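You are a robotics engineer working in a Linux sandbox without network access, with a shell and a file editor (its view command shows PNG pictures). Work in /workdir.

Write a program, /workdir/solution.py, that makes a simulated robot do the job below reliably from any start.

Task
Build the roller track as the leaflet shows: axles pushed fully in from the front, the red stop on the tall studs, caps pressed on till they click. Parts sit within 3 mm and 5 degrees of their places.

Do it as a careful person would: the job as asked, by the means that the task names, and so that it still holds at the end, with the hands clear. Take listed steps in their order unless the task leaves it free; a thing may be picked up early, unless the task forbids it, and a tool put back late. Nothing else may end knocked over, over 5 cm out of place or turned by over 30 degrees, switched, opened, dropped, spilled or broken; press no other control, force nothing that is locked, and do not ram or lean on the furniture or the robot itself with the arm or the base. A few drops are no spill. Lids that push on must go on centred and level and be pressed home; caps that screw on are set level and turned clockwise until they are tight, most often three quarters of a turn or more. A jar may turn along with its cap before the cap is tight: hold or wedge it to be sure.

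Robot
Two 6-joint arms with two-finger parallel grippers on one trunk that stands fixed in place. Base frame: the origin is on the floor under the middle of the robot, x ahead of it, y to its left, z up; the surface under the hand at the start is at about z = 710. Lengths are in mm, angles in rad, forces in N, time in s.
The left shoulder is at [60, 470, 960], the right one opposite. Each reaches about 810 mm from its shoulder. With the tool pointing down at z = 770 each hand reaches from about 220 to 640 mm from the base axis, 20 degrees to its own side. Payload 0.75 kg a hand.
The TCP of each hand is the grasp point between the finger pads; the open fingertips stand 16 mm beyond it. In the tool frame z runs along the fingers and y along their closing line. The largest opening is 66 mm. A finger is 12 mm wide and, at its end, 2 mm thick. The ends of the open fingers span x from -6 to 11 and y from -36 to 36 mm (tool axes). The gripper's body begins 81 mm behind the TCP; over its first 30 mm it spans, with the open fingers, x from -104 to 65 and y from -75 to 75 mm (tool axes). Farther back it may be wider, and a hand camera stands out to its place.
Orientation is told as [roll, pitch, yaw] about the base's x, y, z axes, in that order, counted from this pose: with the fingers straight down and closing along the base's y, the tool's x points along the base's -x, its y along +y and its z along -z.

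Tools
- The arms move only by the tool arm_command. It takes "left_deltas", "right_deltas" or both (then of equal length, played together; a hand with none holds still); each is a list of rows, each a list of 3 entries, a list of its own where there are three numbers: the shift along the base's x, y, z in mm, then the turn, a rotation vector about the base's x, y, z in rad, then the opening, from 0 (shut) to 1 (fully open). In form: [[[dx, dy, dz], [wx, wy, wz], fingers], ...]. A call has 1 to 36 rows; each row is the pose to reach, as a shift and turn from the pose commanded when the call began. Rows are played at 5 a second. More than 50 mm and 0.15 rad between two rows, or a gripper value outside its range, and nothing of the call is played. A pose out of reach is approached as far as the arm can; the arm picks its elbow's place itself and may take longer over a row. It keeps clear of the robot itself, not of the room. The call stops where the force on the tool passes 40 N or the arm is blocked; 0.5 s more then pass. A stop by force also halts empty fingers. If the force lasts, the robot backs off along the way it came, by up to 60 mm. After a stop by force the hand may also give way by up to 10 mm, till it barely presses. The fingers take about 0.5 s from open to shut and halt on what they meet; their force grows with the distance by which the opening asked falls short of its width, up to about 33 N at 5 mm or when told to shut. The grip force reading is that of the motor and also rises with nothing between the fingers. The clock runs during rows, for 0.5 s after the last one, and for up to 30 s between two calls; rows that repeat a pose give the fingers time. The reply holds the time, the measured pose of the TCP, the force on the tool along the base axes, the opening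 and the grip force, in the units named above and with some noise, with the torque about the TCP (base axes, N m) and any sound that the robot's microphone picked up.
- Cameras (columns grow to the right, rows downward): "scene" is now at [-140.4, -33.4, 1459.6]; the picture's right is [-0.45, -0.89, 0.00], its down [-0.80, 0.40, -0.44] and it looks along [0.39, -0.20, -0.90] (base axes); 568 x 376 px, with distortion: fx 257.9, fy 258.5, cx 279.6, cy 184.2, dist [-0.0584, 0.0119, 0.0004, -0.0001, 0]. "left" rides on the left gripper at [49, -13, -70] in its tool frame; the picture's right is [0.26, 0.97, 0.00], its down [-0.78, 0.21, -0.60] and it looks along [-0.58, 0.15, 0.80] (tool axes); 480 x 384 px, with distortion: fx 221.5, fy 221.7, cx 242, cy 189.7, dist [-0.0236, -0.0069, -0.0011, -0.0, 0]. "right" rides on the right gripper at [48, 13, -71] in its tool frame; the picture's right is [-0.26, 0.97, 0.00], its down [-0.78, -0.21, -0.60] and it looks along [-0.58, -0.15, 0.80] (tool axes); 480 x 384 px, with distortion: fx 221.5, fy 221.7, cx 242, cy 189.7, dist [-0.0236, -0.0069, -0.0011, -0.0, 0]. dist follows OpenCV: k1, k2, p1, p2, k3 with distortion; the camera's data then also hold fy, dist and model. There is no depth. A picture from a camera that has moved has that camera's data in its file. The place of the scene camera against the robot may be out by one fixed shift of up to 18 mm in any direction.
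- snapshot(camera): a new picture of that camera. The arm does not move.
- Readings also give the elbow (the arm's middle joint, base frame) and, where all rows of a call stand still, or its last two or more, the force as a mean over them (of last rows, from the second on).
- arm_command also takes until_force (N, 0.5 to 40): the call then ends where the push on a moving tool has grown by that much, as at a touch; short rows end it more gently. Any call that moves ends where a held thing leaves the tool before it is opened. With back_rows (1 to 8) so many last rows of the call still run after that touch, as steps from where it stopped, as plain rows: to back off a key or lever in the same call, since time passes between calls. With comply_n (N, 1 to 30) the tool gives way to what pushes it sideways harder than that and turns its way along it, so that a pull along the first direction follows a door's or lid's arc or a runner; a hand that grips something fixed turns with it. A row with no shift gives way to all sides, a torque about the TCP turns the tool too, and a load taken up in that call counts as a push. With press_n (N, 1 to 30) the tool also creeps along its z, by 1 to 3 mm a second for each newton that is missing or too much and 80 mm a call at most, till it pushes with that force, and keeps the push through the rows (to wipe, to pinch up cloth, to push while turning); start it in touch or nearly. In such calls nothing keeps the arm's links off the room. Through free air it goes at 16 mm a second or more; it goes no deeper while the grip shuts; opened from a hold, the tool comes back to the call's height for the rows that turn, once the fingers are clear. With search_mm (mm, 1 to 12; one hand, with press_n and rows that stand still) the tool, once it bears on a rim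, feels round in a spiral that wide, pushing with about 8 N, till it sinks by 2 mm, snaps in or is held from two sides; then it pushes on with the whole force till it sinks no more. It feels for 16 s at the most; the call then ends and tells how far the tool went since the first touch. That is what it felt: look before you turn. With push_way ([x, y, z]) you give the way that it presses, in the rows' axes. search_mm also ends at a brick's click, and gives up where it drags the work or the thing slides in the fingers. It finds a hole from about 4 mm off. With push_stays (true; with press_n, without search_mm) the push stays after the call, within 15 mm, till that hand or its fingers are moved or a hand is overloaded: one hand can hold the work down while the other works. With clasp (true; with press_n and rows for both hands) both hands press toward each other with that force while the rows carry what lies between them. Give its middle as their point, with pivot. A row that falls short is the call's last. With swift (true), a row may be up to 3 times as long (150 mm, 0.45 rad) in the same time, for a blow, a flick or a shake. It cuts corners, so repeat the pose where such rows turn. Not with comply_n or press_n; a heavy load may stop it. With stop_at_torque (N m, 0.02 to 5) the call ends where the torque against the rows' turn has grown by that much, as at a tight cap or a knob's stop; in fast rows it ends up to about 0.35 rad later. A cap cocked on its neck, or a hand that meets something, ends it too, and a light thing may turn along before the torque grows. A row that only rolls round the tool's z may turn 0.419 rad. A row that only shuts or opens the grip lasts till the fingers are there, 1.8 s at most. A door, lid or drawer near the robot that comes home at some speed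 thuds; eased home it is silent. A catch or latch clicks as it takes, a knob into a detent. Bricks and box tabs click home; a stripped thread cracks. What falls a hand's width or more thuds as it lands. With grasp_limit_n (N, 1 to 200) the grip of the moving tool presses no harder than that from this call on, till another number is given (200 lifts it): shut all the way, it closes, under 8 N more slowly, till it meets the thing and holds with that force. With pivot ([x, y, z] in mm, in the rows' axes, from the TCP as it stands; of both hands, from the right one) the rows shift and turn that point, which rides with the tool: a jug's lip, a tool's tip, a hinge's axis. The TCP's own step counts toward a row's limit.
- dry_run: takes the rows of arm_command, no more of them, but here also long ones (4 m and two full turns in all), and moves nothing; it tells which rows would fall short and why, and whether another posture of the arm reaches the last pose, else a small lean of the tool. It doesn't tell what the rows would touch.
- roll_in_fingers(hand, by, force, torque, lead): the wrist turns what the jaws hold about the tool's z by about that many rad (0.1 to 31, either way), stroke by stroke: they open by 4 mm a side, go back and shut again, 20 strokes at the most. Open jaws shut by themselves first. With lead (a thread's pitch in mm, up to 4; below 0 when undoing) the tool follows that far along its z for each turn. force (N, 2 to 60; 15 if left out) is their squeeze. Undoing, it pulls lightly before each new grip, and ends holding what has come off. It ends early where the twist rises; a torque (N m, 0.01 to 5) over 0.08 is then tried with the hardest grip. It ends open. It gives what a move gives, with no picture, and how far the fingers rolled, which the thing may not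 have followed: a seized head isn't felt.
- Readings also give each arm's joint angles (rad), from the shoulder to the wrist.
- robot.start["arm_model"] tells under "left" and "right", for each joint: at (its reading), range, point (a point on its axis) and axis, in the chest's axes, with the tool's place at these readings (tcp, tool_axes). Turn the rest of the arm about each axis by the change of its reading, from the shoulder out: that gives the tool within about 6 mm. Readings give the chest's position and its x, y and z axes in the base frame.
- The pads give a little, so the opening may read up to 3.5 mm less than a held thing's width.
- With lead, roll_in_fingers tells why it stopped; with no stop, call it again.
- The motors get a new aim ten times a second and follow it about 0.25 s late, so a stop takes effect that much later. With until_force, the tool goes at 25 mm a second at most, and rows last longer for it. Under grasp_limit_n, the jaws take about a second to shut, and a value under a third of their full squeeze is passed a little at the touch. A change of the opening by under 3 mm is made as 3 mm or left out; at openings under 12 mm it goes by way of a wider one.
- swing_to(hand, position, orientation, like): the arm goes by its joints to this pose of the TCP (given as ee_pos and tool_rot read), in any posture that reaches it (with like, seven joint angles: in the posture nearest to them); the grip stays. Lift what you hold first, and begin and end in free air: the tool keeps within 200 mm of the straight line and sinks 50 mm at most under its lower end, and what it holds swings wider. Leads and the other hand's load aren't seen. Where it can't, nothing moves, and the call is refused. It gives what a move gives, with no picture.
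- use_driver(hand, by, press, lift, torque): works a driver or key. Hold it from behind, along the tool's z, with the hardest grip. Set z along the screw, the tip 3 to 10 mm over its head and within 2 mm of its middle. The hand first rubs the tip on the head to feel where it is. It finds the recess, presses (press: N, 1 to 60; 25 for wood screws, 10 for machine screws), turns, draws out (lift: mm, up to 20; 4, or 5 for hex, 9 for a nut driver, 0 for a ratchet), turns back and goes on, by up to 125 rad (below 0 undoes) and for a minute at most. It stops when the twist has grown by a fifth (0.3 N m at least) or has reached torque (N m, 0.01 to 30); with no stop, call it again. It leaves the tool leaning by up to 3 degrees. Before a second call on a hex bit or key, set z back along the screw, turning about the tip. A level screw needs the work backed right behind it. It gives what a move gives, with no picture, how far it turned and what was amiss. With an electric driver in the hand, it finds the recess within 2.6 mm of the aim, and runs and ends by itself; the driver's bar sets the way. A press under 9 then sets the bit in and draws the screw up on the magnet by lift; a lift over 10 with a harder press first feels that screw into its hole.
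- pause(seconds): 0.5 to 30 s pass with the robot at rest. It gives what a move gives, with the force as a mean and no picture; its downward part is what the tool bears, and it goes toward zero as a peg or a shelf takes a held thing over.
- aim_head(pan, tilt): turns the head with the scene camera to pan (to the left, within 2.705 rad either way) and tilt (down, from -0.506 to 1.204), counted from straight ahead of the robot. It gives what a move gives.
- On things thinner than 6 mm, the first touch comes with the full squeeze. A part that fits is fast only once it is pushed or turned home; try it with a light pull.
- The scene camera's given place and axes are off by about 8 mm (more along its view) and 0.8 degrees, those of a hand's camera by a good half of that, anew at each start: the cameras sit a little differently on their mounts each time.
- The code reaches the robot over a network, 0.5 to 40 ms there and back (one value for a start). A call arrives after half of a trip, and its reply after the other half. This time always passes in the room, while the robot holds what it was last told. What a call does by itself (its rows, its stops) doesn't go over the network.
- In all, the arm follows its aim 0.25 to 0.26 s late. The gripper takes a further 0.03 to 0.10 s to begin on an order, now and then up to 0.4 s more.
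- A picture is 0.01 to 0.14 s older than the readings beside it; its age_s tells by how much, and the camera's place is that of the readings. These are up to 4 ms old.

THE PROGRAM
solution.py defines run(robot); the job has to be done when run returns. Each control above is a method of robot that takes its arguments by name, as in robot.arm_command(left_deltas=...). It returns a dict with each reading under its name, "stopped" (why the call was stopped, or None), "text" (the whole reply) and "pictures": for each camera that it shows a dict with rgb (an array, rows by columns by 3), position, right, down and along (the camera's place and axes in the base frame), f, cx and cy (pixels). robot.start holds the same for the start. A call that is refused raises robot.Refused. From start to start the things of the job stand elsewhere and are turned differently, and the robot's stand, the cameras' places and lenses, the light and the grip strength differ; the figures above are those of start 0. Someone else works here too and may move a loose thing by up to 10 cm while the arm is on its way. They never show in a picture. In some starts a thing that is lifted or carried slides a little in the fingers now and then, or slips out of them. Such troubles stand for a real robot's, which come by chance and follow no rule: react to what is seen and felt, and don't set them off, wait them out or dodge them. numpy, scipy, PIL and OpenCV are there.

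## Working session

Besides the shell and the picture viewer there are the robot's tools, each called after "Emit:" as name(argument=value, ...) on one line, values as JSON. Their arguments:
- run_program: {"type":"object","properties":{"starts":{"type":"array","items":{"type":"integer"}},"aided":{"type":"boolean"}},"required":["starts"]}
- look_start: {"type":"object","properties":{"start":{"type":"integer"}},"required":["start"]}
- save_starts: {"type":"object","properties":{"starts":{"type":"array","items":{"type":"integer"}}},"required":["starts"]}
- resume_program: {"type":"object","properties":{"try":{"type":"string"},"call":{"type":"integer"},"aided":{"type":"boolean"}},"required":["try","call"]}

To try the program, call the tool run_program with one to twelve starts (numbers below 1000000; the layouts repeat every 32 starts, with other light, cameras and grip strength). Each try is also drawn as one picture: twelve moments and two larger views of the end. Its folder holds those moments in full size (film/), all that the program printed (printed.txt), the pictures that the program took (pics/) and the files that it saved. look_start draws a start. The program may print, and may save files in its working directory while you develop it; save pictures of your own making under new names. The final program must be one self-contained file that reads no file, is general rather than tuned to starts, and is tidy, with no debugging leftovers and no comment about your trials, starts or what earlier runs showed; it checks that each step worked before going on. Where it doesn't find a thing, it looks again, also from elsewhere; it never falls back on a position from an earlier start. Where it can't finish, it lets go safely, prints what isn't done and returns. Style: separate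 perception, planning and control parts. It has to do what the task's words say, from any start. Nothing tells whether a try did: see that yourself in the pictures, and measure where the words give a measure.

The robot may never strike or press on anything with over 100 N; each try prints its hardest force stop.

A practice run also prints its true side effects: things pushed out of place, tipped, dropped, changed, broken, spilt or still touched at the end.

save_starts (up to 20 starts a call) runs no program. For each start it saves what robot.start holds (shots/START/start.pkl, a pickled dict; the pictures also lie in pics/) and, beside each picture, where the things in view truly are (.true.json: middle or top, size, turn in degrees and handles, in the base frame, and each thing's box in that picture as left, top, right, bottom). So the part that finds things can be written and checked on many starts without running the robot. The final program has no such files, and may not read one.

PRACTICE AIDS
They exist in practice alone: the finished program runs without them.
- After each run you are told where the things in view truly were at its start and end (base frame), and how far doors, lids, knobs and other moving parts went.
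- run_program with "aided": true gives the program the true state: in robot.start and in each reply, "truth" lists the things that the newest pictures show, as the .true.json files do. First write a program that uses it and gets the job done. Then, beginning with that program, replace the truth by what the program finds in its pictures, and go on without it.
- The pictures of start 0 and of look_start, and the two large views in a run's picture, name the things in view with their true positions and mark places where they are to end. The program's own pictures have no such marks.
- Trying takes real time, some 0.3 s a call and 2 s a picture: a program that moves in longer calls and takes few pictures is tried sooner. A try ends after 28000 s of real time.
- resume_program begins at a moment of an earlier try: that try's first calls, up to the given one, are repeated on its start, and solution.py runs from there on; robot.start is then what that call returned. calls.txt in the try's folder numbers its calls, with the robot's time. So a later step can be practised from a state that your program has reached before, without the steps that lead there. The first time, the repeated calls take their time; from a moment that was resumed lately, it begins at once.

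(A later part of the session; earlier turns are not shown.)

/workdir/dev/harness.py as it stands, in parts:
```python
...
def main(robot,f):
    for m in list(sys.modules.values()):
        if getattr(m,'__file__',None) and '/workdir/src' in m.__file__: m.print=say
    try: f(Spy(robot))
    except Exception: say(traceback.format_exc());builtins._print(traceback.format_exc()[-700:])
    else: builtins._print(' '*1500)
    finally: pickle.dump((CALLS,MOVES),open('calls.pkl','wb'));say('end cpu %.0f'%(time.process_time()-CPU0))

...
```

Emit:
run_program(starts=[1,2,3,4,5,6,7,10,11,14,19,21])

```text
start 1: the program ran to its end; ended at 1061 s after 945 calls; force stops 0; side effects: none; picture: runs/020_start1/film.png
truly, at the start (base frame, mm): blue side rail middle [259.0, -105.0, 743.0], turned -90.0 degrees; blue side rail middle [307.0, -105.0, 743.0], turned -90.0 degrees; orange roller middle [289.0, 211.0, 737.0], turned -90.0 degrees; headed axle middle [304.0, -319.0, 734.0], turned -90.0 degrees; orange roller middle [289.0, 153.0, 737.0], turned -90.0 degrees; headed axle middle [304.0, -369.0, 734.0], turned -90.0 degrees; orange roller middle [289.0, 95.0, 737.0], turned -90.0 degrees; headed axle middle [304.0, -419.0, 734.0], turned -90.0 degrees; orange roller middle [401.0, 211.0, 737.0], turned -90.0 degrees; headed axle middle [456.0, -319.0, 734.0], turned -90.0 degrees; orange roller middle [401.0, 153.0, 737.0], turned -90.0 degrees; headed axle middle [456.0, -369.0, 734.0], turned -90.0 degrees; orange roller middle [401.0, 95.0, 737.0], turned -90.0 degrees; headed axle middle [456.0, -419.0, 734.0], turned -90.0 degrees; red end stop middle [522.0, -105.0, 733.0], turned -90.0 degrees; yellow stud cap middle [499.0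, 215.0, 730.0], turned -90.0 degrees
truly, at the end (base frame, mm): blue side rail middle [467.0, -104.0, 755.0], turned -90.0 degrees; blue side rail middle [370.0, -105.0, 755.0], turned -90.0 degrees; headed axle middle [371.0, -42.0, 764.0], turned -91.0 degrees; orange roller middle [419.0, -43.0, 763.0], turned -90.0 degrees; headed axle middle [306.0, -420.0, 734.0], turned -90.0 degrees; orange roller middle [419.0, -210.0, 763.0], turned -90.0 degrees; headed axle middle [413.0, -126.0, 764.0], turned -90.0 degrees; orange roller middle [419.0, -168.0, 763.0], turned -90.0 degrees; headed axle middle [413.0, -210.0, 764.0], turned -90.0 degrees; orange roller middle [419.0, -126.0, 763.0], turned -90.0 degrees; headed axle middle [414.0, -168.0, 764.0], turned -90.0 degrees; orange roller middle [418.0, 1.0, 762.0], turned -90.0 degrees; headed axle middle [413.0, -84.0, 764.0], turned -90.0 degrees; yellow stud cap middle [499.0, 215.0, 730.0], turned -90.0 degrees; yellow stud cap middle [492.0, 154.0, 730.0], turned -23.0 degrees; yellow stud cap middle [499.0, 119.0, 730.0], turned -90.0 degrees
Traceback (most recent call last):
  File "/workdir/dev/harness.py", line 94, in main
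    try: f(Spy(robot))
         ~^^^^^^^^^^^^
  File "solution.py", line 4, in <lambda>
    def run(robot): main(robot, lambda r: steps(r, Job))
                                          ~~~~~^^^^^^^^
  File "/workdir/dev/harness.py", line 118, in steps
    say('=== step',k,name,np.array(a));w.persist(getattr(w,name),*a)
                                       ~~~~~~~~~^^^^^^^^^^^^^^^^^^^^
  File "/workdir/src/l_job.py", line 242, in persist
    raise Trouble(reason)
g_scene.Trouble: the axle needs another grip

start 2: the program ran to its end; ended at 283 s after 152 calls; force stops 0; side effects: none; picture: runs/020_start2/film.png
truly, at the start (base frame, mm): blue side rail middle [258.0, -255.0, 743.0], turned -90.0 degrees; blue side rail middle [306.0, -255.0, 743.0], turned -90.0 degrees; orange roller middle [289.0, 61.0, 737.0], turned -90.0 degrees; headed axle middle [304.0, -470.0, 734.0], turned -90.0 degrees; orange roller middle [289.0, 3.0, 737.0], turned -90.0 degrees; headed axle middle [304.0, -520.0, 734.0], turned -90.0 degrees; orange roller middle [288.0, -55.0, 737.0], turned -90.0 degrees; headed axle middle [304.0, -570.0, 734.0], turned -90.0 degrees; orange roller middle [401.0, 61.0, 737.0], turned -90.0 degrees; headed axle middle [456.0, -470.0, 734.0], turned -90.0 degrees; orange roller middle [401.0, 3.0, 737.0], turned -90.0 degrees; headed axle middle [456.0, -520.0, 734.0], turned -90.0 degrees; orange roller middle [400.0, -55.0, 737.0], turned -90.0 degrees; headed axle middle [456.0, -570.0, 734.0], turned -90.0 degrees; red end stop middle [521.0, -255.0, 733.0], turned -90.0 degrees; yellow stud cap middle [492.0, 81.0, 730.0], turned 31.0 degrees
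truly, at the end (base frame, mm): blue side rail middle [258.0, -255.0, 743.0], turned -90.0 degrees; blue side rail middle [306.0, -255.0, 743.0], turned -90.0 degrees; orange roller middle [289.0, 61.0, 737.0], turned -90.0 degrees; headed axle middle [304.0, -470.0, 734.0], turned -90.0 degrees; orange roller middle [289.0, 3.0, 737.0], turned -90.0 degrees; headed axle middle [304.0, -520.0, 734.0], turned -90.0 degrees; orange roller middle [288.0, -55.0, 737.0], turned -90.0 degrees; headed axle middle [304.0, -570.0, 734.0], turned -90.0 degrees; orange roller middle [401.0, 61.0, 737.0], turned -90.0 degrees; headed axle middle [456.0, -470.0, 734.0], turned -90.0 degrees; orange roller middle [401.0, 3.0, 737.0], turned -90.0 degrees; headed axle middle [456.0, -520.0, 734.0], turned -90.0 degrees; orange roller middle [400.0, -55.0, 737.0], turned -90.0 degrees; headed axle middle [456.0, -570.0, 734.0], turned -90.0 degrees; red end stop middle [521.0, -255.0, 733.0], turned -90.0 degrees; yellow stud cap middle [492.0, 81.0, 730.0], turned 31.0 degrees
Traceback (most recent call last):
  File "/workdir/dev/harness.py", line 94, in main
    try: f(Spy(robot))
         ~^^^^^^^^^^^^
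  File "solution.py", line 4, in <lambda>
    def run(robot): main(robot, lambda r: steps(r, Job))
                                          ~~~~~^^^^^^^^
  File "/workdir/dev/harness.py", line 118, in steps
    say('=== step',k,name,np.array(a));w.persist(getattr(w,name),*a)
                                       ~~~~~~~~~^^^^^^^^^^^^^^^^^^^^
  File "/workdir/src/l_job.py", line 242, in persist
    raise Trouble(reason)
g_scene.Trouble: the right camera did not find the kit

start 3: the program ran to its end; ended at 324 s after 345 calls; force stops 0; side effects: rt roller1 is still touched; picture: runs/020_start3/film.png
truly, at the start (base frame, mm): blue side rail middle [358.0, -205.0, 743.0], turned -90.0 degrees; blue side rail middle [406.0, -205.0, 743.0], turned -90.0 degrees; orange roller middle [389.0, 111.0, 737.0], turned -90.0 degrees; headed axle middle [404.0, -420.0, 734.0], turned -90.0 degrees; orange roller middle [389.0, 53.0, 737.0], turned -90.0 degrees; headed axle middle [404.0, -470.0, 734.0], turned -90.0 degrees; orange roller middle [388.0, -5.0, 737.0], turned -90.0 degrees; headed axle middle [404.0, -520.0, 734.0], turned -90.0 degrees; orange roller middle [501.0, 111.0, 737.0], turned -90.0 degrees; headed axle middle [556.0, -420.0, 734.0], turned -90.0 degrees; orange roller middle [501.0, 53.0, 737.0], turned -90.0 degrees; headed axle middle [556.0, -470.0, 734.0], turned -90.0 degrees; orange roller middle [500.0, -5.0, 737.0], turned -90.0 degrees; headed axle middle [556.0, -520.0, 734.0], turned -90.0 degrees; red end stop middle [621.0, -205.0, 733.0], turned -90.0 degrees; yellow stud cap middle [599.0, 115.0, 730.0], turned -90.0 degrees
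truly, at the end (base frame, mm): blue side rail middle [471.0, -205.0, 755.0], turned -90.0 degrees; blue side rail middle [568.0, -204.0, 755.0], turned -90.0 degrees; orange roller middle [389.0, 111.0, 737.0], turned -90.0 degrees; headed axle middle [404.0, -419.0, 734.0], turned -90.0 degrees; orange roller middle [522.0, -266.0, 810.0], turned -92.0 degrees; headed axle middle [404.0, -469.0, 734.0], turned -90.0 degrees; orange roller middle [519.0, -309.0, 763.0], turned -90.0 degrees; headed axle middle [404.0, -519.0, 734.0], turned -90.0 degrees; orange roller middle [501.0, 111.0, 737.0], turned -90.0 degrees; headed axle middle [556.0, -419.0, 734.0], turned -90.0 degrees; orange roller middle [501.0, 53.0, 737.0], turned -90.0 degrees; headed axle middle [556.0, -469.0, 734.0], turned -90.0 degrees; orange roller middle [501.0, -5.0, 737.0], turned -90.0 degrees; headed axle middle [556.0, -519.0, 734.0], turned -90.0 degrees; red end stop middle [622.0, -205.0, 733.0], turned -90.0 degrees; yellow stud cap middle [599.0, 115.0, 730.0], turned -90.0 degrees
Traceback (most recent call last):
  File "/workdir/dev/harness.py", line 94, in main
    try: f(Spy(robot))
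         ~^^^^^^^^^^^^
  File "solution.py", line 4, in <lambda>
    def run(robot): main(robot, lambda r: steps(r, Job))
                                          ~~~~~^^^^^^^^
  File "/workdir/dev/harness.py", line 118, in steps
    say('=== step',k,name,np.array(a));w.persist(getattr(w,name),*a)
                                       ~~~~~~~~~^^^^^^^^^^^^^^^^^^^^
  File "/workdir/src/l_job.py", line 242, in persist
    raise Trouble(reason)
g_scene.Trouble: the roller would not go down

start 4: the program ran to its end; ended at 1028 s after 939 calls; force stops 0; side effects: none; picture: runs/020_start4/film.png
truly, at the start (base frame, mm): blue side rail middle [308.0, -255.0, 743.0], turned -90.0 degrees; blue side rail middle [356.0, -255.0, 743.0], turned -90.0 degrees; orange roller middle [339.0, 61.0, 737.0], turned -90.0 degrees; headed axle middle [354.0, -470.0, 734.0], turned -90.0 degrees; orange roller middle [339.0, 3.0, 737.0], turned -90.0 degrees; headed axle middle [354.0, -520.0, 734.0], turned -90.0 degrees; orange roller middle [338.0, -55.0, 737.0], turned -90.0 degrees; headed axle middle [354.0, -570.0, 734.0], turned -90.0 degrees; orange roller middle [451.0, 61.0, 737.0], turned -90.0 degrees; headed axle middle [506.0, -470.0, 734.0], turned -90.0 degrees; orange roller middle [451.0, 3.0, 737.0], turned -90.0 degrees; headed axle middle [506.0, -520.0, 734.0], turned -90.0 degrees; orange roller middle [450.0, -55.0, 737.0], turned -90.0 degrees; headed axle middle [506.0, -570.0, 734.0], turned -90.0 degrees; red end stop middle [564.0, -268.0, 733.0], turned 100.0 degrees; yellow stud cap middle [549.0, 65.0, 730.0], turned -90.0 degrees
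truly, at the end (base frame, mm): blue side rail middle [517.0, -255.0, 755.0], turned -90.0 degrees; blue side rail middle [421.0, -255.0, 755.0], turned -90.0 degrees; orange roller middle [470.0, -234.0, 763.0], turned -90.0 degrees; headed axle middle [465.0, -150.0, 764.0], turned -90.0 degrees; orange roller middle [470.0, -318.0, 763.0], turned -90.0 degrees; headed axle middle [465.0, -192.0, 764.0], turned -90.0 degrees; orange roller middle [470.0, -359.0, 763.0], turned -90.0 degrees; headed axle middle [465.0, -234.0, 764.0], turned -90.0 degrees; orange roller middle [470.0, -150.0, 763.0], turned -90.0 degrees; headed axle middle [464.0, -359.0, 764.0], turned -90.0 degrees; orange roller middle [470.0, -192.0, 763.0], turned 90.0 degrees; headed axle middle [465.0, -318.0, 764.0], turned -90.0 degrees; orange roller middle [470.0, -276.0, 763.0], turned -90.0 degrees; headed axle middle [465.0, -276.0, 764.0], turned -90.0 degrees; red end stop middle [469.0, -398.0, 787.0], turned 0.0 degrees; yellow stud cap middle [421.0, -112.0, 785.0], turned -80.0 degrees

start 5: the program ran to its end; ended at 858 s after 791 calls; force stops 0; side effects: none; picture: runs/020_start5/film.png
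truly, at the start (base frame, mm): blue side rail middle [308.0, -105.0, 743.0], turned -90.0 degrees; blue side rail middle [356.0, -105.0, 743.0], turned -90.0 degrees; orange roller middle [339.0, 211.0, 737.0], turned -90.0 degrees; headed axle middle [354.0, -320.0, 734.0], turned -90.0 degrees; orange roller middle [339.0, 153.0, 737.0], turned -90.0 degrees; headed axle middle [354.0, -370.0, 734.0], turned -90.0 degrees; orange roller middle [339.0, 95.0, 737.0], turned -90.0 degrees; headed axle middle [354.0, -420.0, 734.0], turned -90.0 degrees; orange roller middle [451.0, 211.0, 737.0], turned -90.0 degrees; headed axle middle [506.0, -320.0, 734.0], turned -90.0 degrees; orange roller middle [451.0, 153.0, 737.0], turned -90.0 degrees; headed axle middle [506.0, -370.0, 734.0], turned -90.0 degrees; orange roller middle [451.0, 95.0, 737.0], turned -90.0 degrees; headed axle middle [506.0, -420.0, 734.0], turned -90.0 degrees; red end stop middle [562.0, -120.0, 733.0], turned 92.0 degrees; yellow stud cap middle [540.0, 203.0, 730.0], turned -17.0 degrees
truly, at the end (base frame, mm): blue side rail middle [421.0, -105.0, 755.0], turned -90.0 degrees; blue side rail middle [517.0, -104.0, 755.0], turned -90.0 degrees; orange roller middle [470.0, -41.0, 763.0], turned -90.0 degrees; headed axle middle [465.0, 1.0, 764.0], turned -90.0 degrees; orange roller middle [470.0, -84.0, 763.0], turned 90.0 degrees; headed axle middle [465.0, -41.0, 764.0], turned -90.0 degrees; orange roller middle [470.0, -209.0, 763.0], turned -90.0 degrees; headed axle middle [465.0, -167.0, 764.0], turned -90.0 degrees; orange roller middle [470.0, -167.0, 763.0], turned -90.0 degrees; headed axle middle [465.0, -84.0, 764.0], turned -90.0 degrees; orange roller middle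 [470.0, -125.0, 763.0], turned -90.0 degrees; headed axle middle [465.0, -125.0, 764.0], turned -90.0 degrees; orange roller middle [470.0, 1.0, 763.0], turned -90.0 degrees; headed axle middle [465.0, -209.0, 764.0], turned -90.0 degrees; red end stop middle [562.0, -120.0, 733.0], turned 92.0 degrees; yellow stud cap middle [549.0, 71.0, 730.0], turned -90.0 degrees
Traceback (most recent call last):
  File "/workdir/dev/harness.py", line 94, in main
    try: f(Spy(robot))
         ~^^^^^^^^^^^^
  File "solution.py", line 4, in <lambda>
    def run(robot): main(robot, lambda r: steps(r, Job))
                                          ~~~~~^^^^^^^^
  File "/workdir/dev/harness.py", line 118, in steps
    say('=== step',k,name,np.array(a));w.persist(getattr(w,name),*a)
                                       ~~~~~~~~~^^^^^^^^^^^^^^^^^^^^
  File "/workdir/src/l_job.py", line 242, in persist
    raise Trouble(reason)
g_scene.Trouble: no stop can be brought to its place

start 6: the program ran to its end; ended at 237 s after 152 calls; force stops 0; side effects: none; picture: runs/020_start6/film.png
truly, at the start (base frame, mm): blue side rail middle [284.0, -132.0, 743.0], turned 89.0 degrees; blue side rail middle [356.0, -105.0, 743.0], turned -90.0 degrees; orange roller middle [339.0, 211.0, 737.0], turned -90.0 degrees; headed axle middle [354.0, -320.0, 734.0], turned -90.0 degrees; orange roller middle [339.0, 153.0, 737.0], turned -90.0 degrees; headed axle middle [354.0, -370.0, 734.0], turned -90.0 degrees; orange roller middle [339.0, 95.0, 737.0], turned -90.0 degrees; headed axle middle [354.0, -420.0, 734.0], turned -90.0 degrees; orange roller middle [451.0, 211.0, 737.0], turned -90.0 degrees; headed axle middle [506.0, -320.0, 734.0], turned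 -90.0 degrees; orange roller middle [451.0, 153.0, 737.0], turned -90.0 degrees; headed axle middle [506.0, -370.0, 734.0], turned -90.0 degrees; orange roller middle [451.0, 95.0, 737.0], turned -90.0 degrees; headed axle middle [506.0, -420.0, 734.0], turned -90.0 degrees; red end stop middle [571.0, -105.0, 733.0], turned -90.0 degrees; yellow stud cap middle [549.0, 215.0, 730.0], turned -90.0 degrees
truly, at the end (base frame, mm): blue side rail middle [284.0, -132.0, 743.0], turned 89.0 degrees; blue side rail middle [356.0, -105.0, 743.0], turned -90.0 degrees; orange roller middle [339.0, 211.0, 737.0], turned -90.0 degrees; headed axle middle [354.0, -320.0, 734.0], turned -90.0 degrees; orange roller middle [339.0, 153.0, 737.0], turned -90.0 degrees; headed axle middle [354.0, -370.0, 734.0], turned -90.0 degrees; orange roller middle [339.0, 95.0, 737.0], turned -90.0 degrees; headed axle middle [354.0, -420.0, 734.0], turned -90.0 degrees; orange roller middle [451.0, 211.0, 737.0], turned -90.0 degrees; headed axle middle [506.0, -320.0, 734.0], turned -90.0 degrees; orange roller middle [451.0, 153.0, 737.0], turned -90.0 degrees; headed axle middle [506.0, -370.0, 734.0], turned -90.0 degrees; orange roller middle [451.0, 95.0, 737.0], turned -90.0 degrees; headed axle middle [506.0, -420.0, 734.0], turned -90.0 degrees; red end stop middle [571.0, -105.0, 733.0], turned -90.0 degrees; yellow stud cap middle [549.0, 215.0, 730.0], turned -90.0 degrees
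Traceback (most recent call last):
  File "/workdir/dev/harness.py", line 94, in main
    try: f(Spy(robot))
         ~^^^^^^^^^^^^
  File "solution.py", line 4, in <lambda>
    def run(robot): main(robot, lambda r: steps(r, Job))
                                          ~~~~~^^^^^^^^
  File "/workdir/dev/harness.py", line 118, in steps
    say('=== step',k,name,np.array(a));w.persist(getattr(w,name),*a)
                                       ~~~~~~~~~^^^^^^^^^^^^^^^^^^^^
  File "/workdir/src/l_job.py", line 242, in persist
    raise Trouble(reason)
g_scene.Trouble: the right camera did not find the kit

start 7: the program ran to its end; ended at 206 s after 177 calls; force stops 0; side effects: rt roller1 is still touched; picture: runs/020_start7/film.png
truly, at the start (base frame, mm): blue side rail middle [309.0, -205.0, 743.0], turned -90.0 degrees; blue side rail middle [357.0, -205.0, 743.0], turned -90.0 degrees; orange roller middle [339.0, 111.0, 737.0], turned -90.0 degrees; headed axle middle [354.0, -419.0, 734.0], turned -90.0 degrees; orange roller middle [339.0, 53.0, 737.0], turned -90.0 degrees; headed axle middle [354.0, -469.0, 734.0], turned -90.0 degrees; orange roller middle [339.0, -5.0, 737.0], turned -90.0 degrees; headed axle middle [354.0, -519.0, 734.0], turned -90.0 degrees; orange roller middle [451.0, 111.0, 737.0], turned -90.0 degrees; headed axle middle [506.0, -419.0, 734.0], turned -90.0 degrees; orange roller middle [451.0, 53.0, 737.0], turned -90.0 degrees; headed axle middle [506.0, -469.0, 734.0], turned -90.0 degrees; orange roller middle [451.0, -5.0, 737.0], turned -90.0 degrees; headed axle middle [506.0, -519.0, 734.0], turned -90.0 degrees; red end stop middle [572.0, -205.0, 733.0], turned -90.0 degrees; yellow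 stud cap middle [533.0, 131.0, 730.0], turned 26.0 degrees
truly, at the end (base frame, mm): blue side rail middle [421.0, -205.0, 755.0], turned -90.0 degrees; orange roller middle [338.0, 111.0, 737.0], turned -90.0 degrees; headed axle middle [354.0, -419.0, 734.0], turned -90.0 degrees; orange roller middle [340.0, 44.0, 770.0], turned -91.0 degrees; headed axle middle [354.0, -469.0, 734.0], turned -90.0 degrees; headed axle middle [354.0, -519.0, 734.0], turned -90.0 degrees; orange roller middle [450.0, 111.0, 737.0], turned -90.0 degrees; orange roller middle [450.0, 53.0, 737.0], turned -90.0 degrees; orange roller middle [450.0, -5.0, 737.0], turned -90.0 degrees; red end stop middle [571.0, -205.0, 733.0], turned -90.0 degrees; yellow stud cap middle [533.0, 131.0, 730.0], turned 26.0 degrees; yellow stud cap middle [548.0, 67.0, 730.0], turned -90.0 degrees; yellow stud cap middle [548.0, 19.0, 730.0], turned -90.0 degrees; yellow stud cap middle [548.0, -29.0, 730.0], turned -90.0 degrees; roller track board middle [426.0, -205.0, 722.0], turned -90.0 degrees; track base middle [468.0, -205.0, 765.0], turned -90.0 degrees
Traceback (most recent call last):
  File "/workdir/dev/harness.py", line 94, in main
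    try: f(Spy(robot))
         ~^^^^^^^^^^^^
  File "solution.py", line 4, in <lambda>
    def run(robot): main(robot, lambda r: steps(r, Job))
                                          ~~~~~^^^^^^^^
  File "/workdir/dev/harness.py", line 118, in steps
    say('=== step',k,name,np.array(a));w.persist(getattr(w,name),*a)
                                       ~~~~~~~~~^^^^^^^^^^^^^^^^^^^^
  File "/workdir/src/l_job.py", line 242, in persist
    raise Trouble(reason)
g_scene.Trouble: there is no place to put the roller down

start 10: the program ran to its end; ended at 905 s after 857 calls; force stops 0; side effects: none; picture: runs/020_start10/film.png
truly, at the start (base frame, mm): blue side rail middle [308.0, -55.0, 743.0], turned -90.0 degrees; blue side rail middle [356.0, -55.0, 743.0], turned -90.0 degrees; orange roller middle [339.0, 261.0, 737.0], turned -90.0 degrees; headed axle middle [354.0, -270.0, 734.0], turned -90.0 degrees; orange roller middle [339.0, 203.0, 737.0], turned -90.0 degrees; headed axle middle [354.0, -320.0, 734.0], turned -90.0 degrees; orange roller middle [339.0, 145.0, 737.0], turned -90.0 degrees; headed axle middle [354.0, -370.0, 734.0], turned -90.0 degrees; orange roller middle [451.0, 261.0, 737.0], turned -90.0 degrees; headed axle middle [506.0, -270.0, 734.0], turned -90.0 degrees; orange roller middle [451.0, 203.0, 737.0], turned -90.0 degrees; headed axle middle [506.0, -320.0, 734.0], turned -90.0 degrees; orange roller middle [451.0, 145.0, 737.0], turned -90.0 degrees; headed axle middle [506.0, -370.0, 734.0], turned -90.0 degrees; red end stop middle [571.0, -55.0, 733.0], turned -90.0 degrees; yellow stud cap middle [549.0, 265.0, 730.0], turned -90.0 degrees
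truly, at the end (base frame, mm): blue side rail middle [517.0, -55.0, 755.0], turned -90.0 degrees; blue side rail middle [421.0, -55.0, 755.0], turned -90.0 degrees; orange roller middle [470.0, -160.0, 763.0], turned -90.0 degrees; headed axle middle [465.0, 50.0, 764.0], turned -90.0 degrees; orange roller middle [470.0, 8.0, 763.0], turned 90.0 degrees; headed axle middle [465.0, 8.0, 764.0], turned -90.0 degrees; orange roller middle [470.0, -34.0, 763.0], turned -90.0 degrees; headed axle middle [465.0, -76.0, 764.0], turned -90.0 degrees; orange roller middle [470.0, -76.0, 763.0], turned -90.0 degrees; orange roller middle [470.0, -118.0, 763.0], turned -90.0 degrees; headed axle middle [465.0, -117.0, 764.0], turned -90.0 degrees; orange roller middle [470.0, 50.0, 763.0], turned -90.0 degrees; headed axle middle [465.0, -160.0, 764.0], turned -90.0 degrees; red end stop middle [572.0, -55.0, 733.0], turned -90.0 degrees; yellow stud cap middle [549.0, 265.0, 730.0], turned -90.0 degrees; yellow stud cap middle [549.0, 169.0, 730.0], turned -90.0 degrees
Traceback (most recent call last):
  File "/workdir/dev/harness.py", line 94, in main
    try: f(Spy(robot))
         ~^^^^^^^^^^^^
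  File "solution.py", line 4, in <lambda>
    def run(robot): main(robot, lambda r: steps(r, Job))
                                          ~~~~~^^^^^^^^
  File "/workdir/dev/harness.py", line 118, in steps
    say('=== step',k,name,np.array(a));w.persist(getattr(w,name),*a)
                                       ~~~~~~~~~^^^^^^^^^^^^^^^^^^^^
  File "/workdir/src/l_job.py", line 242, in persist
    raise Trouble(reason)
g_scene.Trouble: no stop can be brought to its place

start 11: the program ran to its end; ended at 784 s after 708 calls; force stops 1, the hardest at 40 N; side effects: rt axle4 is still touched; picture: runs/020_start11/film.png
truly, at the start (base frame, mm): blue side rail middle [309.0, -105.0, 743.0], turned -90.0 degrees; blue side rail middle [357.0, -105.0, 743.0], turned -90.0 degrees; orange roller middle [339.0, 211.0, 737.0], turned -90.0 degrees; headed axle middle [354.0, -319.0, 734.0], turned -90.0 degrees; orange roller middle [339.0, 153.0, 737.0], turned -90.0 degrees; headed axle middle [354.0, -369.0, 734.0], turned -90.0 degrees; orange roller middle [339.0, 95.0, 737.0], turned -90.0 degrees; headed axle middle [354.0, -419.0, 734.0], turned -90.0 degrees; orange roller middle [451.0, 211.0, 737.0], turned -90.0 degrees; headed axle middle [506.0, -319.0, 734.0], turned -90.0 degrees; orange roller middle [451.0, 153.0, 737.0], turned -90.0 degrees; headed axle middle [506.0, -369.0, 734.0], turned -90.0 degrees; orange roller middle [451.0, 95.0, 737.0], turned -90.0 degrees; headed axle middle [506.0, -419.0, 734.0], turned -90.0 degrees; red end stop middle [572.0, -105.0, 733.0], turned -90.0 degrees; yellow stud cap middle [549.0, 215.0, 730.0], turned -90.0 degrees
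truly, at the end (base frame, mm): blue side rail middle [421.0, -104.0, 755.0], turned -90.0 degrees; blue side rail middle [517.0, -104.0, 755.0], turned -90.0 degrees; orange roller middle [470.0, -168.0, 763.0], turned 88.0 degrees; headed axle middle [354.0, -319.0, 734.0], turned -90.0 degrees; orange roller middle [470.0, -83.0, 763.0], turned 90.0 degrees; headed axle middle [354.0, -369.0, 734.0], turned -90.0 degrees; orange roller middle [470.0, -209.0, 763.0], turned -90.0 degrees; headed axle middle [447.0, -168.0, 763.0], turned -90.0 degrees; orange roller middle [468.0, -127.0, 763.0], turned -90.0 degrees; headed axle middle [506.0, -319.0, 734.0], turned -90.0 degrees; orange roller middle [469.0, -41.0, 762.0], turned -90.0 degrees; headed axle middle [334.0, -154.0, 800.0], turned -94.0 degrees; orange roller middle [469.0, -1.0, 762.0], turned 90.0 degrees; headed axle middle [464.0, -209.0, 764.0], turned -90.0 degrees; red end stop middle [572.0, -105.0, 733.0], turned -90.0 degrees; yellow stud cap middle [549.0, 167.0, 730.0], turned -90.0 degrees
Traceback (most recent call last):
  File "/workdir/dev/harness.py", line 94, in main
    try: f(Spy(robot))
         ~^^^^^^^^^^^^
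  File "solution.py", line 4, in <lambda>
    def run(robot): main(robot, lambda r: steps(r, Job))
                                          ~~~~~^^^^^^^^
  File "/workdir/dev/harness.py", line 118, in steps
    say('=== step',k,name,np.array(a));w.persist(getattr(w,name),*a)
                                       ~~~~~~~~~^^^^^^^^^^^^^^^^^^^^
  File "/workdir/src/l_job.py", line 242, in persist
    raise Trouble(reason)
g_scene.Trouble: there is no place to put the axle down

start 14: the program ran to its end; ended at 141 s after 86 calls; force stops 0; side effects: none; picture: runs/020_start14/film.png
truly, at the start (base frame, mm): blue side rail middle [258.0, -205.0, 743.0], turned -90.0 degrees; blue side rail middle [318.0, -229.0, 743.0], turned 94.0 degrees; orange roller middle [289.0, 111.0, 737.0], turned -90.0 degrees; headed axle middle [304.0, -420.0, 734.0], turned -90.0 degrees; orange roller middle [289.0, 53.0, 737.0], turned -90.0 degrees; headed axle middle [304.0, -470.0, 734.0], turned -90.0 degrees; orange roller middle [288.0, -5.0, 737.0], turned -90.0 degrees; headed axle middle [304.0, -520.0, 734.0], turned -90.0 degrees; orange roller middle [401.0, 111.0, 737.0], turned -90.0 degrees; headed axle middle [456.0, -420.0, 734.0], turned -90.0 degrees; orange roller middle [401.0, 53.0, 737.0], turned -90.0 degrees; headed axle middle [456.0, -470.0, 734.0], turned -90.0 degrees; orange roller middle [400.0, -5.0, 737.0], turned -90.0 degrees; headed axle middle [456.0, -520.0, 734.0], turned -90.0 degrees; red end stop middle [521.0, -205.0, 733.0], turned -90.0 degrees; yellow stud cap middle [499.0, 115.0, 730.0], turned -90.0 degrees
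truly, at the end (base frame, mm): blue side rail middle [427.0, -191.0, 756.0], turned -90.0 degrees; blue side rail middle [315.0, -224.0, 729.0], turned 90.0 degrees; orange roller middle [289.0, 111.0, 737.0], turned -90.0 degrees; headed axle middle [304.0, -420.0, 734.0], turned -90.0 degrees; orange roller middle [289.0, 53.0, 737.0], turned -90.0 degrees; headed axle middle [304.0, -470.0, 734.0], turned -90.0 degrees; orange roller middle [288.0, -5.0, 737.0], turned -90.0 degrees; headed axle middle [304.0, -520.0, 734.0], turned -90.0 degrees; orange roller middle [401.0, 111.0, 737.0], turned -90.0 degrees; headed axle middle [456.0, -420.0, 734.0], turned -90.0 degrees; orange roller middle [401.0, 53.0, 737.0], turned -90.0 degrees; headed axle middle [456.0, -470.0, 734.0], turned -90.0 degrees; orange roller middle [400.0, -5.0, 737.0], turned -90.0 degrees; headed axle middle [456.0, -520.0, 734.0], turned -90.0 degrees; red end stop middle [521.0, -205.0, 733.0], turned -90.0 degrees; yellow stud cap middle [499.0, 115.0, 730.0], turned -90.0 degrees
Traceback (most recent call last):
  File "/workdir/dev/harness.py", line 94, in main
    try: f(Spy(robot))
         ~^^^^^^^^^^^^
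  File "solution.py", line 4, in <lambda>
    def run(robot): main(robot, lambda r: steps(r, Job))
                                          ~~~~~^^^^^^^^
  File "/workdir/dev/harness.py", line 118, in steps
    say('=== step',k,name,np.array(a));w.persist(getattr(w,name),*a)
                                       ~~~~~~~~~^^^^^^^^^^^^^^^^^^^^
  File "/workdir/src/l_job.py", line 242, in persist
    raise Trouble(reason)
g_scene.Trouble: no rail can be brought to its place

start 19: the program ran to its end; ended at 363 s after 306 calls; force stops 0; side effects: rt roller4 is still touched; picture: runs/020_start19/film.png
truly, at the start (base frame, mm): blue side rail middle [359.0, -105.0, 743.0], turned -90.0 degrees; blue side rail middle [317.0, -22.0, 743.0], turned 91.0 degrees; orange roller middle [389.0, 211.0, 737.0], turned -90.0 degrees; headed axle middle [404.0, -319.0, 734.0], turned -90.0 degrees; orange roller middle [389.0, 153.0, 737.0], turned -90.0 degrees; headed axle middle [404.0, -369.0, 734.0], turned -90.0 degrees; orange roller middle [389.0, 95.0, 737.0], turned -90.0 degrees; headed axle middle [404.0, -419.0, 734.0], turned -90.0 degrees; orange roller middle [501.0, 211.0, 737.0], turned -90.0 degrees; headed axle middle [556.0, -319.0, 734.0], turned -90.0 degrees; orange roller middle [501.0, 153.0, 737.0], turned -90.0 degrees; headed axle middle [556.0, -369.0, 734.0], turned -90.0 degrees; orange roller middle [501.0, 95.0, 737.0], turned -90.0 degrees; headed axle middle [556.0, -419.0, 734.0], turned -90.0 degrees; red end stop middle [622.0, -105.0, 733.0], turned -90.0 degrees; yellow stud cap middle [581.0, 230.0, 730.0], turned 175.0 degrees
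truly, at the end (base frame, mm): blue side rail middle [469.0, -105.0, 755.0], turned -90.0 degrees; blue side rail middle [567.0, -106.0, 755.0], turned 90.0 degrees; orange roller middle [518.0, -169.0, 762.0], turned -90.0 degrees; orange roller middle [389.0, 153.0, 737.0], turned -90.0 degrees; orange roller middle [518.0, -210.0, 762.0], turned -90.0 degrees; headed axle middle [404.0, -419.0, 734.0], turned -90.0 degrees; orange roller middle [519.0, -127.0, 763.0], turned -90.0 degrees; headed axle middle [556.0, -319.0, 734.0], turned -90.0 degrees; orange roller middle [391.0, 87.0, 763.0], turned -90.0 degrees; headed axle middle [556.0, -369.0, 734.0], turned -90.0 degrees; orange roller middle [501.0, 95.0, 737.0], turned -90.0 degrees; red end stop middle [622.0, -105.0, 733.0], turned -90.0 degrees; yellow stud cap middle [581.0, 230.0, 730.0], turned 175.0 degrees; yellow stud cap middle [599.0, 167.0, 730.0], turned -90.0 degrees; yellow stud cap middle [599.0, 119.0, 730.0], turned -90.0 degrees; yellow stud cap middle [599.0, 71.0, 730.0], turned -90.0 degrees
Traceback (most recent call last):
  File "/workdir/dev/harness.py", line 94, in main
    try: f(Spy(robot))
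         ~^^^^^^^^^^^^
  File "solution.py", line 4, in <lambda>
    def run(robot): main(robot, lambda r: steps(r, Job))
                                          ~~~~~^^^^^^^^
  File "/workdir/dev/harness.py", line 118, in steps
    say('=== step',k,name,np.array(a));w.persist(getattr(w,name),*a)
                                       ~~~~~~~~~^^^^^^^^^^^^^^^^^^^^
  File "/workdir/src/l_job.py", line 242, in persist
    raise Trouble(reason)
g_scene.Trouble: there is no place to put the roller down

start 21: the program ran to its end; ended at 87 s after 69 calls; force stops 0; side effects: none; picture: runs/020_start21/film.png
truly, at the start (base frame, mm): blue side rail middle [358.0, -155.0, 743.0], turned -90.0 degrees; blue side rail middle [320.0, 58.0, 743.0], turned -92.0 degrees; orange roller middle [389.0, 161.0, 737.0], turned -90.0 degrees; headed axle middle [404.0, -370.0, 734.0], turned -90.0 degrees; orange roller middle [389.0, 103.0, 737.0], turned -90.0 degrees; headed axle middle [404.0, -420.0, 734.0], turned -90.0 degrees; orange roller middle [389.0, 45.0, 737.0], turned -90.0 degrees; headed axle middle [404.0, -470.0, 734.0], turned -90.0 degrees; orange roller middle [501.0, 161.0, 737.0], turned -90.0 degrees; headed axle middle [556.0, -370.0, 734.0], turned -90.0 degrees; orange roller middle [501.0, 103.0, 737.0], turned -90.0 degrees; headed axle middle [556.0, -420.0, 734.0], turned -90.0 degrees; orange roller middle [501.0, 45.0, 737.0], turned -90.0 degrees; headed axle middle [556.0, -470.0, 734.0], turned -90.0 degrees; red end stop middle [621.0, -155.0, 733.0], turned -90.0 degrees; yellow stud cap middle [599.0, 165.0, 730.0], turned -90.0 degrees
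truly, at the end (base frame, mm): blue side rail middle [566.0, -156.0, 755.0], turned -90.0 degrees; blue side rail middle [320.0, 58.0, 743.0], turned -92.0 degrees; orange roller middle [389.0, 161.0, 737.0], turned -90.0 degrees; headed axle middle [404.0, -370.0, 734.0], turned -90.0 degrees; orange roller middle [389.0, 103.0, 737.0], turned -90.0 degrees; headed axle middle [404.0, -420.0, 734.0], turned -90.0 degrees; orange roller middle [389.0, 45.0, 737.0], turned -90.0 degrees; headed axle middle [404.0, -470.0, 734.0], turned -90.0 degrees; orange roller middle [501.0, 161.0, 737.0], turned -90.0 degrees; headed axle middle [556.0, -370.0, 734.0], turned -90.0 degrees; orange roller middle [501.0, 103.0, 737.0], turned -90.0 degrees; headed axle middle [556.0, -420.0, 734.0], turned -90.0 degrees; orange roller middle [501.0, 45.0, 737.0], turned -90.0 degrees; headed axle middle [556.0, -470.0, 734.0], turned -90.0 degrees; red end stop middle [622.0, -155.0, 733.0], turned -90.0 degrees; yellow stud cap middle [599.0, 117.0, 730.0], turned -90.0 degrees
Traceback (most recent call last):
  File "/workdir/dev/harness.py", line 94, in main
    try: f(Spy(robot))
         ~^^^^^^^^^^^^
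  File "solution.py", line 4, in <lambda>
    def run(robot): main(robot, lambda r: steps(r, Job))
                                          ~~~~~^^^^^^^^
  File "/workdir/dev/harness.py", line 118, in steps
    say('=== step',k,name,np.array(a));w.persist(getattr(w,name),*a)
                                       ~~~~~~~~~^^^^^^^^^^^^^^^^^^^^
  File "/workdir/src/l_job.py", line 242, in persist
    raise Trouble(reason)
g_scene.Trouble: no rail can be brought to its place
```

```bash
cd /workdir
sed -i 's/builtins._print(traceback.format_exc()\[-700:\])/builtins._print(traceback.format_exc().splitlines()[-1][:200])/' dev/harness.py
for s in 1 2 3 4 5 6 7 10 11 14 19 21; do echo "--- $s: $(grep -c BLOCKED runs/020_start$s/log.txt) blocked; $(tail -1 runs/020_start$s/log.txt | cut -c1-70)"; grep -E "TROUBLE|STOPPED|TEXT" runs/020_start$s/log.txt | grep -v "heard: snap" | cut -c1-130 | awk '{k=$0; sub(/^ *[0-9]+ +[0-9.]+ (TROUBLE [0-9])?/,"",k); if(k!=p) print; p=k}' | head -8; done
```

```text
--- 1: 3 blocked;  945 1061.3 end cpu 184 ['VmHWM:\t  333372 kB\n']
 656  714.5 TROUBLE 0 the axle needs another grip
 778  830.0 TROUBLE 3 the axle did not stay in its place
 790  839.4 STOPPED arm_command stopped in row 5 (right hand): the held thing left the tool; the commanded pose is now the measure
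 790  839.4 TEXT arm_command stopped in row 5 (right hand): the held thing left the tool; the commanded pose is now the measured o
 790  839.4 TROUBLE 4 the axle slipped out of the fingers
 838  905.3 TROUBLE 5 the axle needs another grip
--- 2: 0 blocked;  152  283.1 end cpu 87 ['VmHWM:\t  339836 kB\n']
  19   36.2 TROUBLE 0 the right camera did not find the kit
--- 3: 2 blocked;  345  323.8 end cpu 73 ['VmHWM:\t  333380 kB\n']
 188  209.1 TROUBLE 0 the roller would not go down
--- 4: 1 blocked;  939 1028.1 end cpu 150 ['VmHWM:\t  326268 kB\n']
 300  342.1 TROUBLE 0 the roller would not go down
--- 5: 1 blocked;  791  858.1 end cpu 276 ['VmHWM:\t  327996 kB\n']
 654  716.8 TROUBLE 0 the axle would not go all the way in
 791  858.1 TROUBLE 0 no stop can be brought to its place
--- 6: 0 blocked;  152  237.2 end cpu 87 ['VmHWM:\t  341768 kB\n']
  19   30.3 TROUBLE 0 the right camera did not find the kit
--- 7: 2 blocked;  177  206.1 end cpu 39 ['VmHWM:\t  342804 kB\n']
 177  206.1 TROUBLE 0 there is no place to put the roller down
--- 10: 4 blocked;  857  904.9 end cpu 259 ['VmHWM:\t  326880 kB\n']
 722  749.1 TROUBLE 0 the axle needs another grip
 857  904.9 TROUBLE 0 no stop can be brought to its place
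--- 11: 0 blocked;  708  784.2 end cpu 161 ['VmHWM:\t  327468 kB\n']
 513  540.4 TROUBLE 0 the axle did not stay in its place
 525  550.7 STOPPED arm_command stopped in row 5 (right hand): the held thing left the tool; the commanded pose is now the measure
 525  550.7 TEXT arm_command stopped in row 5 (right hand): the held thing left the tool; the commanded pose is now the measured o
 525  550.7 TROUBLE 1 the axle slipped out of the fingers
 581  629.8 TROUBLE 2 the axle needs another grip
 707  781.3 STOPPED arm_command stopped in row 20 (right hand): the force on the tool passed its limit at 40 N (the readings are f
 707  781.3 TEXT arm_command stops so far: 1, the hardest at 40 N
 707  781.3 TEXT arm_command stopped in row 20 (right hand): the force on the tool passed its limit at 40 N (the readings are from
--- 14: 0 blocked;   86  141.0 end cpu 37 ['VmHWM:\t  354576 kB\n']
  34   55.1 STOPPED arm_command stopped in row 8 (right hand): the held thing left the tool; the commanded pose is now the measure
  34   55.1 TEXT arm_command stopped in row 8 (right hand): the held thing left the tool; the commanded pose is now the measured o
  34   55.1 TROUBLE 0 the rail slipped out of the fingers
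  40   65.2 TROUBLE 1 the rail is no longer where it was
  70  114.5 STOPPED arm_command stopped in row 12 (right hand): the held thing left the tool; the commanded pose is now the measur
  70  114.5 TEXT arm_command stopped in row 12 (right hand): the held thing left the tool; the commanded pose is now the measured 
  70  114.5 TROUBLE 2 the rail slipped out of the fingers
  84  136.4 TROUBLE 3 the rail is no longer where it was
--- 19: 1 blocked;  306  362.6 end cpu 75 ['VmHWM:\t  361564 kB\n']
 306  362.6 TROUBLE 0 there is no place to put the roller down
--- 21: 1 blocked;   69   87.3 end cpu 22 ['VmHWM:\t  332568 kB\n']
  65   78.4 STOPPED arm_command stopped in row 11 (right hand): the held thing left the tool; the commanded pose is now the measur
  65   78.4 TEXT arm_command stopped in row 11 (right hand): the held thing left the tool; the commanded pose is now the measured 
  65   78.4 TROUBLE 0 the rail slipped out of the fingers
  69   87.3 TROUBLE 1 no rail can be brought to its place
```

```bash
cd /workdir; sed -n '/step 1 rail/,$p' runs/020_start14/log.txt | grep -v "TEXT\|^ *File\|^   *[a-z~^]" | cut -c1-190 | sed 's/ q \[[^]]*\]//' | head -75
```

```text
  22   40.7 === step 1 rail [48]
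  22   40.7 direct 2.23008922812254 right
  23   45.9   move r 21 miss [ 0.2 -0.2 -0.3 -0.2  0.   0.1] F [0.0, -0.2, 2.8] w 66.1
  24   45.9 look 0.22s kit 1219/0.85 r [-0.5  0.6 -0.1 -0.  -0.   0.1]
  24   45.9 target rail 207/0.95 [0.1 0.1 0.1]
  25   47.3   move r 2 miss [ 0.7  0.2 -0.6 -0.1  0.2 -0.1] F [-0.2, 0.5, 2.2] w 66.1
  26   47.3 look 0.13s kit 1083/0.77 r [-0.6 -0.4 -0.3 -0.1  0.2  0. ]
  26   47.3 target rail 226/0.90 [ 0.1 -0.1  0.1]
  27   48.6   move r 3 miss [ 1.5  0.7  1.2 -0.1  0.  -0. ] F [1.4, 1.4, 1.9] w 30.0
  28   48.6 look 0.13s kit 639/0.66 r [0.5 0.  0.4 0.2 0.1 0. ]
  28   48.6 close 235/0.68 [2.1 1.2 1.5]
  29   49.7   move r 2 miss [ 0.5  0.3  0.4  0.3 -0.3 -0.1] F [0.8, 1.1, 2.8] w 30.0
  30   49.7 look 0.13s kit 583/0.61 r [ 0.2 -0.2 -0.3 -0.1 -0.1  0. ]
  30   49.7 close 240/0.63 [0.7 0.1 0.1]
  32   51.9   move r 3 miss [-1.6 -0.6 -1.9 -0.2  0.3  0.1] F [-0.8, -1.1, -5.5] w 13.7
  33   51.9 look 0.16s kit 226/0.70 r [-0.4  0.5 -0.5  0.   0.   0.1] rail [ 0.   0.4 -0.1  0.  -0.7  0.2] 52/0.73
  34   55.1 STOPPED arm_command stopped in row 8 (right hand): the held thing left the tool; the commanded pose is now the measured one
  34   55.1 TROUBLE 0 the rail slipped out of the fingers
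  36   60.0   move r 14 miss [ 2.4  1.9  8.5 -0.6 -1.1  0.1] F [4.9, 3.9, -0.6] w 66.1
  38   60.8 look 0.20s kit 966/0.93 r [ 0.8 -0.4  0.6  0.  -0.1  0.1]
  38   60.8 seek rail [-91.3  -7.9  21. ] 0.78
  38   60.8 rail [-91.7  -5.5  20.9] 102 0.87
  38   60.8 direct 2.195912592798278 right
  39   65.2   move r 14 miss [ 0.2 -0.   0.1  0.  -0.4  0.2] F [0.3, 0.5, 1.7] w 66.1
  40   65.2 look 0.19s kit 1229/0.73 r [-0.3  0.5  0.2  0.1  0.  -0.2]
  40   65.2 target rail 203/0.40 [-4.1  0.  -0. ]
  40   65.2 relocate rail 203 0.4 -> 204 0.4 score 0.42 [ 0.  0. -0.] [-0.  0. -0.]
  40   65.2 TROUBLE 1 the rail is no longer where it was
  41   69.3   move r 14 miss [ 0.1  0.  -0.8 -0.1  0.  -0.1] F [3.7, 3.2, -1.7] w 66.1
  42   69.3 look 0.25s kit 1123/0.93 r [-0.3 -0.2 -0.1  0.1  0.   0.1]
  42   69.3 seek rail [-113.2   -6.1   20.9] 0.54
  42   69.3 rail [-117.3   -5.4   20.9] 179 0.41
  43   73.1   move r 10 miss [ 0.2 -0.6 -0.   0.1  0.1 -0.1] F [3.7, 2.8, -0.1] w 66.1
  44   73.1 look 0.23s kit 1273/0.89 r [ 0.4  0.3  0.  -0.1 -0.   0. ]
  44   73.1 seek rail [-116.4  -20.4   20.8] 0.65
  44   73.1 rail [-117.7  -19.6   20.8] 218 0.44
  45   76.4   move r 9 miss [-0.1 -1.4  0.5 -0.2 -0.1 -0.1] F [-2.6, -5.5, -0.5] w 66.1
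  46   76.4 look 0.21s kit 1068/0.88 r [-0.1 -0.3 -0.3  0.   0.1 -0. ]
  46   76.4 seek rail [-107.7  -31.3   21.2] 0.49
  46   76.4 rail [-106.2  -33.6   21.2] 252 0.11
  47   80.8   move r 14 miss [-0.4  2.   0.5  0.1 -0.1  0.1] F [6.3, 1.4, -0.5] w 66.1
  48   80.8 look 0.19s kit 861/0.92 r [ 0.6 -0.4 -0.9  0.1 -0.1 -0. ]
  48   80.8 seek rail [ -79.4 -117.    20.3] 0.03
  49   84.2   move r 11 miss [-0.6 -1.  -1.4 -0.2  0.3 -0.1] F [0.8, -0.2, 2.4] w 66.1
  50   84.2 look 0.19s kit 877/0.85 r [-1.1 -0.4  0.3  0.1  0.1  0. ]
  50   84.2 seek rail [-90.8 120.1  21.2] 0.15
  51   88.3   move r 14 miss [-1.2  0.1 -0.3  0.   0.1  0.1] F [4.8, 1.2, -1.0] w 66.1
  52   88.3 look 0.17s kit 643/0.97 r [ 1.3  0.9  0.   0.1 -0.2  0.2]
  52   88.3 seek rail [ 136.6 -411.7    9.1] 0.23
  53   92.6   move l 15 miss [ 0.   0.3 -3.4  0.6  0.2 -0.1] F [-2.5, 3.8, 0.6] w 66.1
  54   92.6 look 0.23s kit 1236/0.91 l [ 0.7  1.7 -0.5  0.3  0.1  0.3]
  54   92.6 seek rail [-104.4   16.1   20.8] 0.74
  54   92.6 rail [-103.3   10.1   20.8] 143 0.43
  55   95.6   move r 8 miss [ 0.3 -0.4 -0.3 -0.1 -0.2  0. ] F [-4.4, 1.6, 0.4] w 66.1
  56   95.6 look 0.18s kit 709/0.88 r [-1.   0.  -0.1 -0.3 -0.1  0.1]
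  57   99.0   move l 11 miss [ 1.8 -1.3 -1.5  0.   0.1 -0.3] F [0.7, -2.0, 1.7] w 66.1
  58   99.0 look 0.16s kit 651/0.85 l [ 0.1 -1.4  0.7  0.   0.  -0.1]
  58   99.0 seek rail [-92.6 150.1  21.1] 0.16
  58   99.0 direct 5.086198423073447 right
  59  104.8   move r 23 miss [ 0.6  0.1  0.1 -0.  -0.4  0. ] F [-0.6, -1.8, 1.4] w 66.1
  60  104.8 look 0.16s kit 788/0.85 r [-0.7 -0.6 -0.6 -0.1  0.2  0.1]
  60  104.8 target rail 198/0.99 [ 0.2 -0.2  0. ]
  61  106.0   move r 2 miss [-0.4  0.4  0.8  0.2 -0.2 -0.3] F [1.5, 0.9, 1.9] w 66.1
  62  106.0 look 0.10s kit 584/0.82 r [ 0.7  0.5  1.3  0.  -0.1  0.1]
  62  106.0 target rail 113/0.99 [ 0.2 -0.1  0. ]
  63  107.3   move r 3 miss [-0.2  0.2  1.5 -0.   0.1 -0.1] F [1.0, 1.0, 2.5] w 30.0
  64  107.3 look 0.09s kit 327/0.77 r [ 0.1  0.1 -0.5 -0.1 -0.1 -0.2]
  64  107.3 close 182/0.80 [-0.2  0.2  0.8]
  65  108.3   move r 2 miss [ 0.5 -0.1  0.9 -0.  -0.  -0.2] F [1.4, 0.3, 2.2] w 30.0
  66  108.3 look 0.11s kit 300/0.74 r [-0.4 -0.  -0.4 -0.   0.1  0.1]
  66  108.3 close 184/0.74 [0.  0.1 0.5]
  68  110.6   move r 3 miss [-0.8 -0.8 -1.  -0.1  0.2  0.3] F [-1.0, 0.2, -5.7] w 13.7
  69  110.6 look 0.13s kit 113/0.72 r [-0.3 -0.   0.1  0.   0.   0. ] rail [ 0.4  0.4 -0.6  0.8 -0.3  0.7] 57/0.98
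  70  114.5 STOPPED arm_command stopped in row 12 (right hand): the held thing left the tool; the commanded pose is now the measured one
  70  114.5 TROUBLE 2 the rail slipped out of the fingers
```

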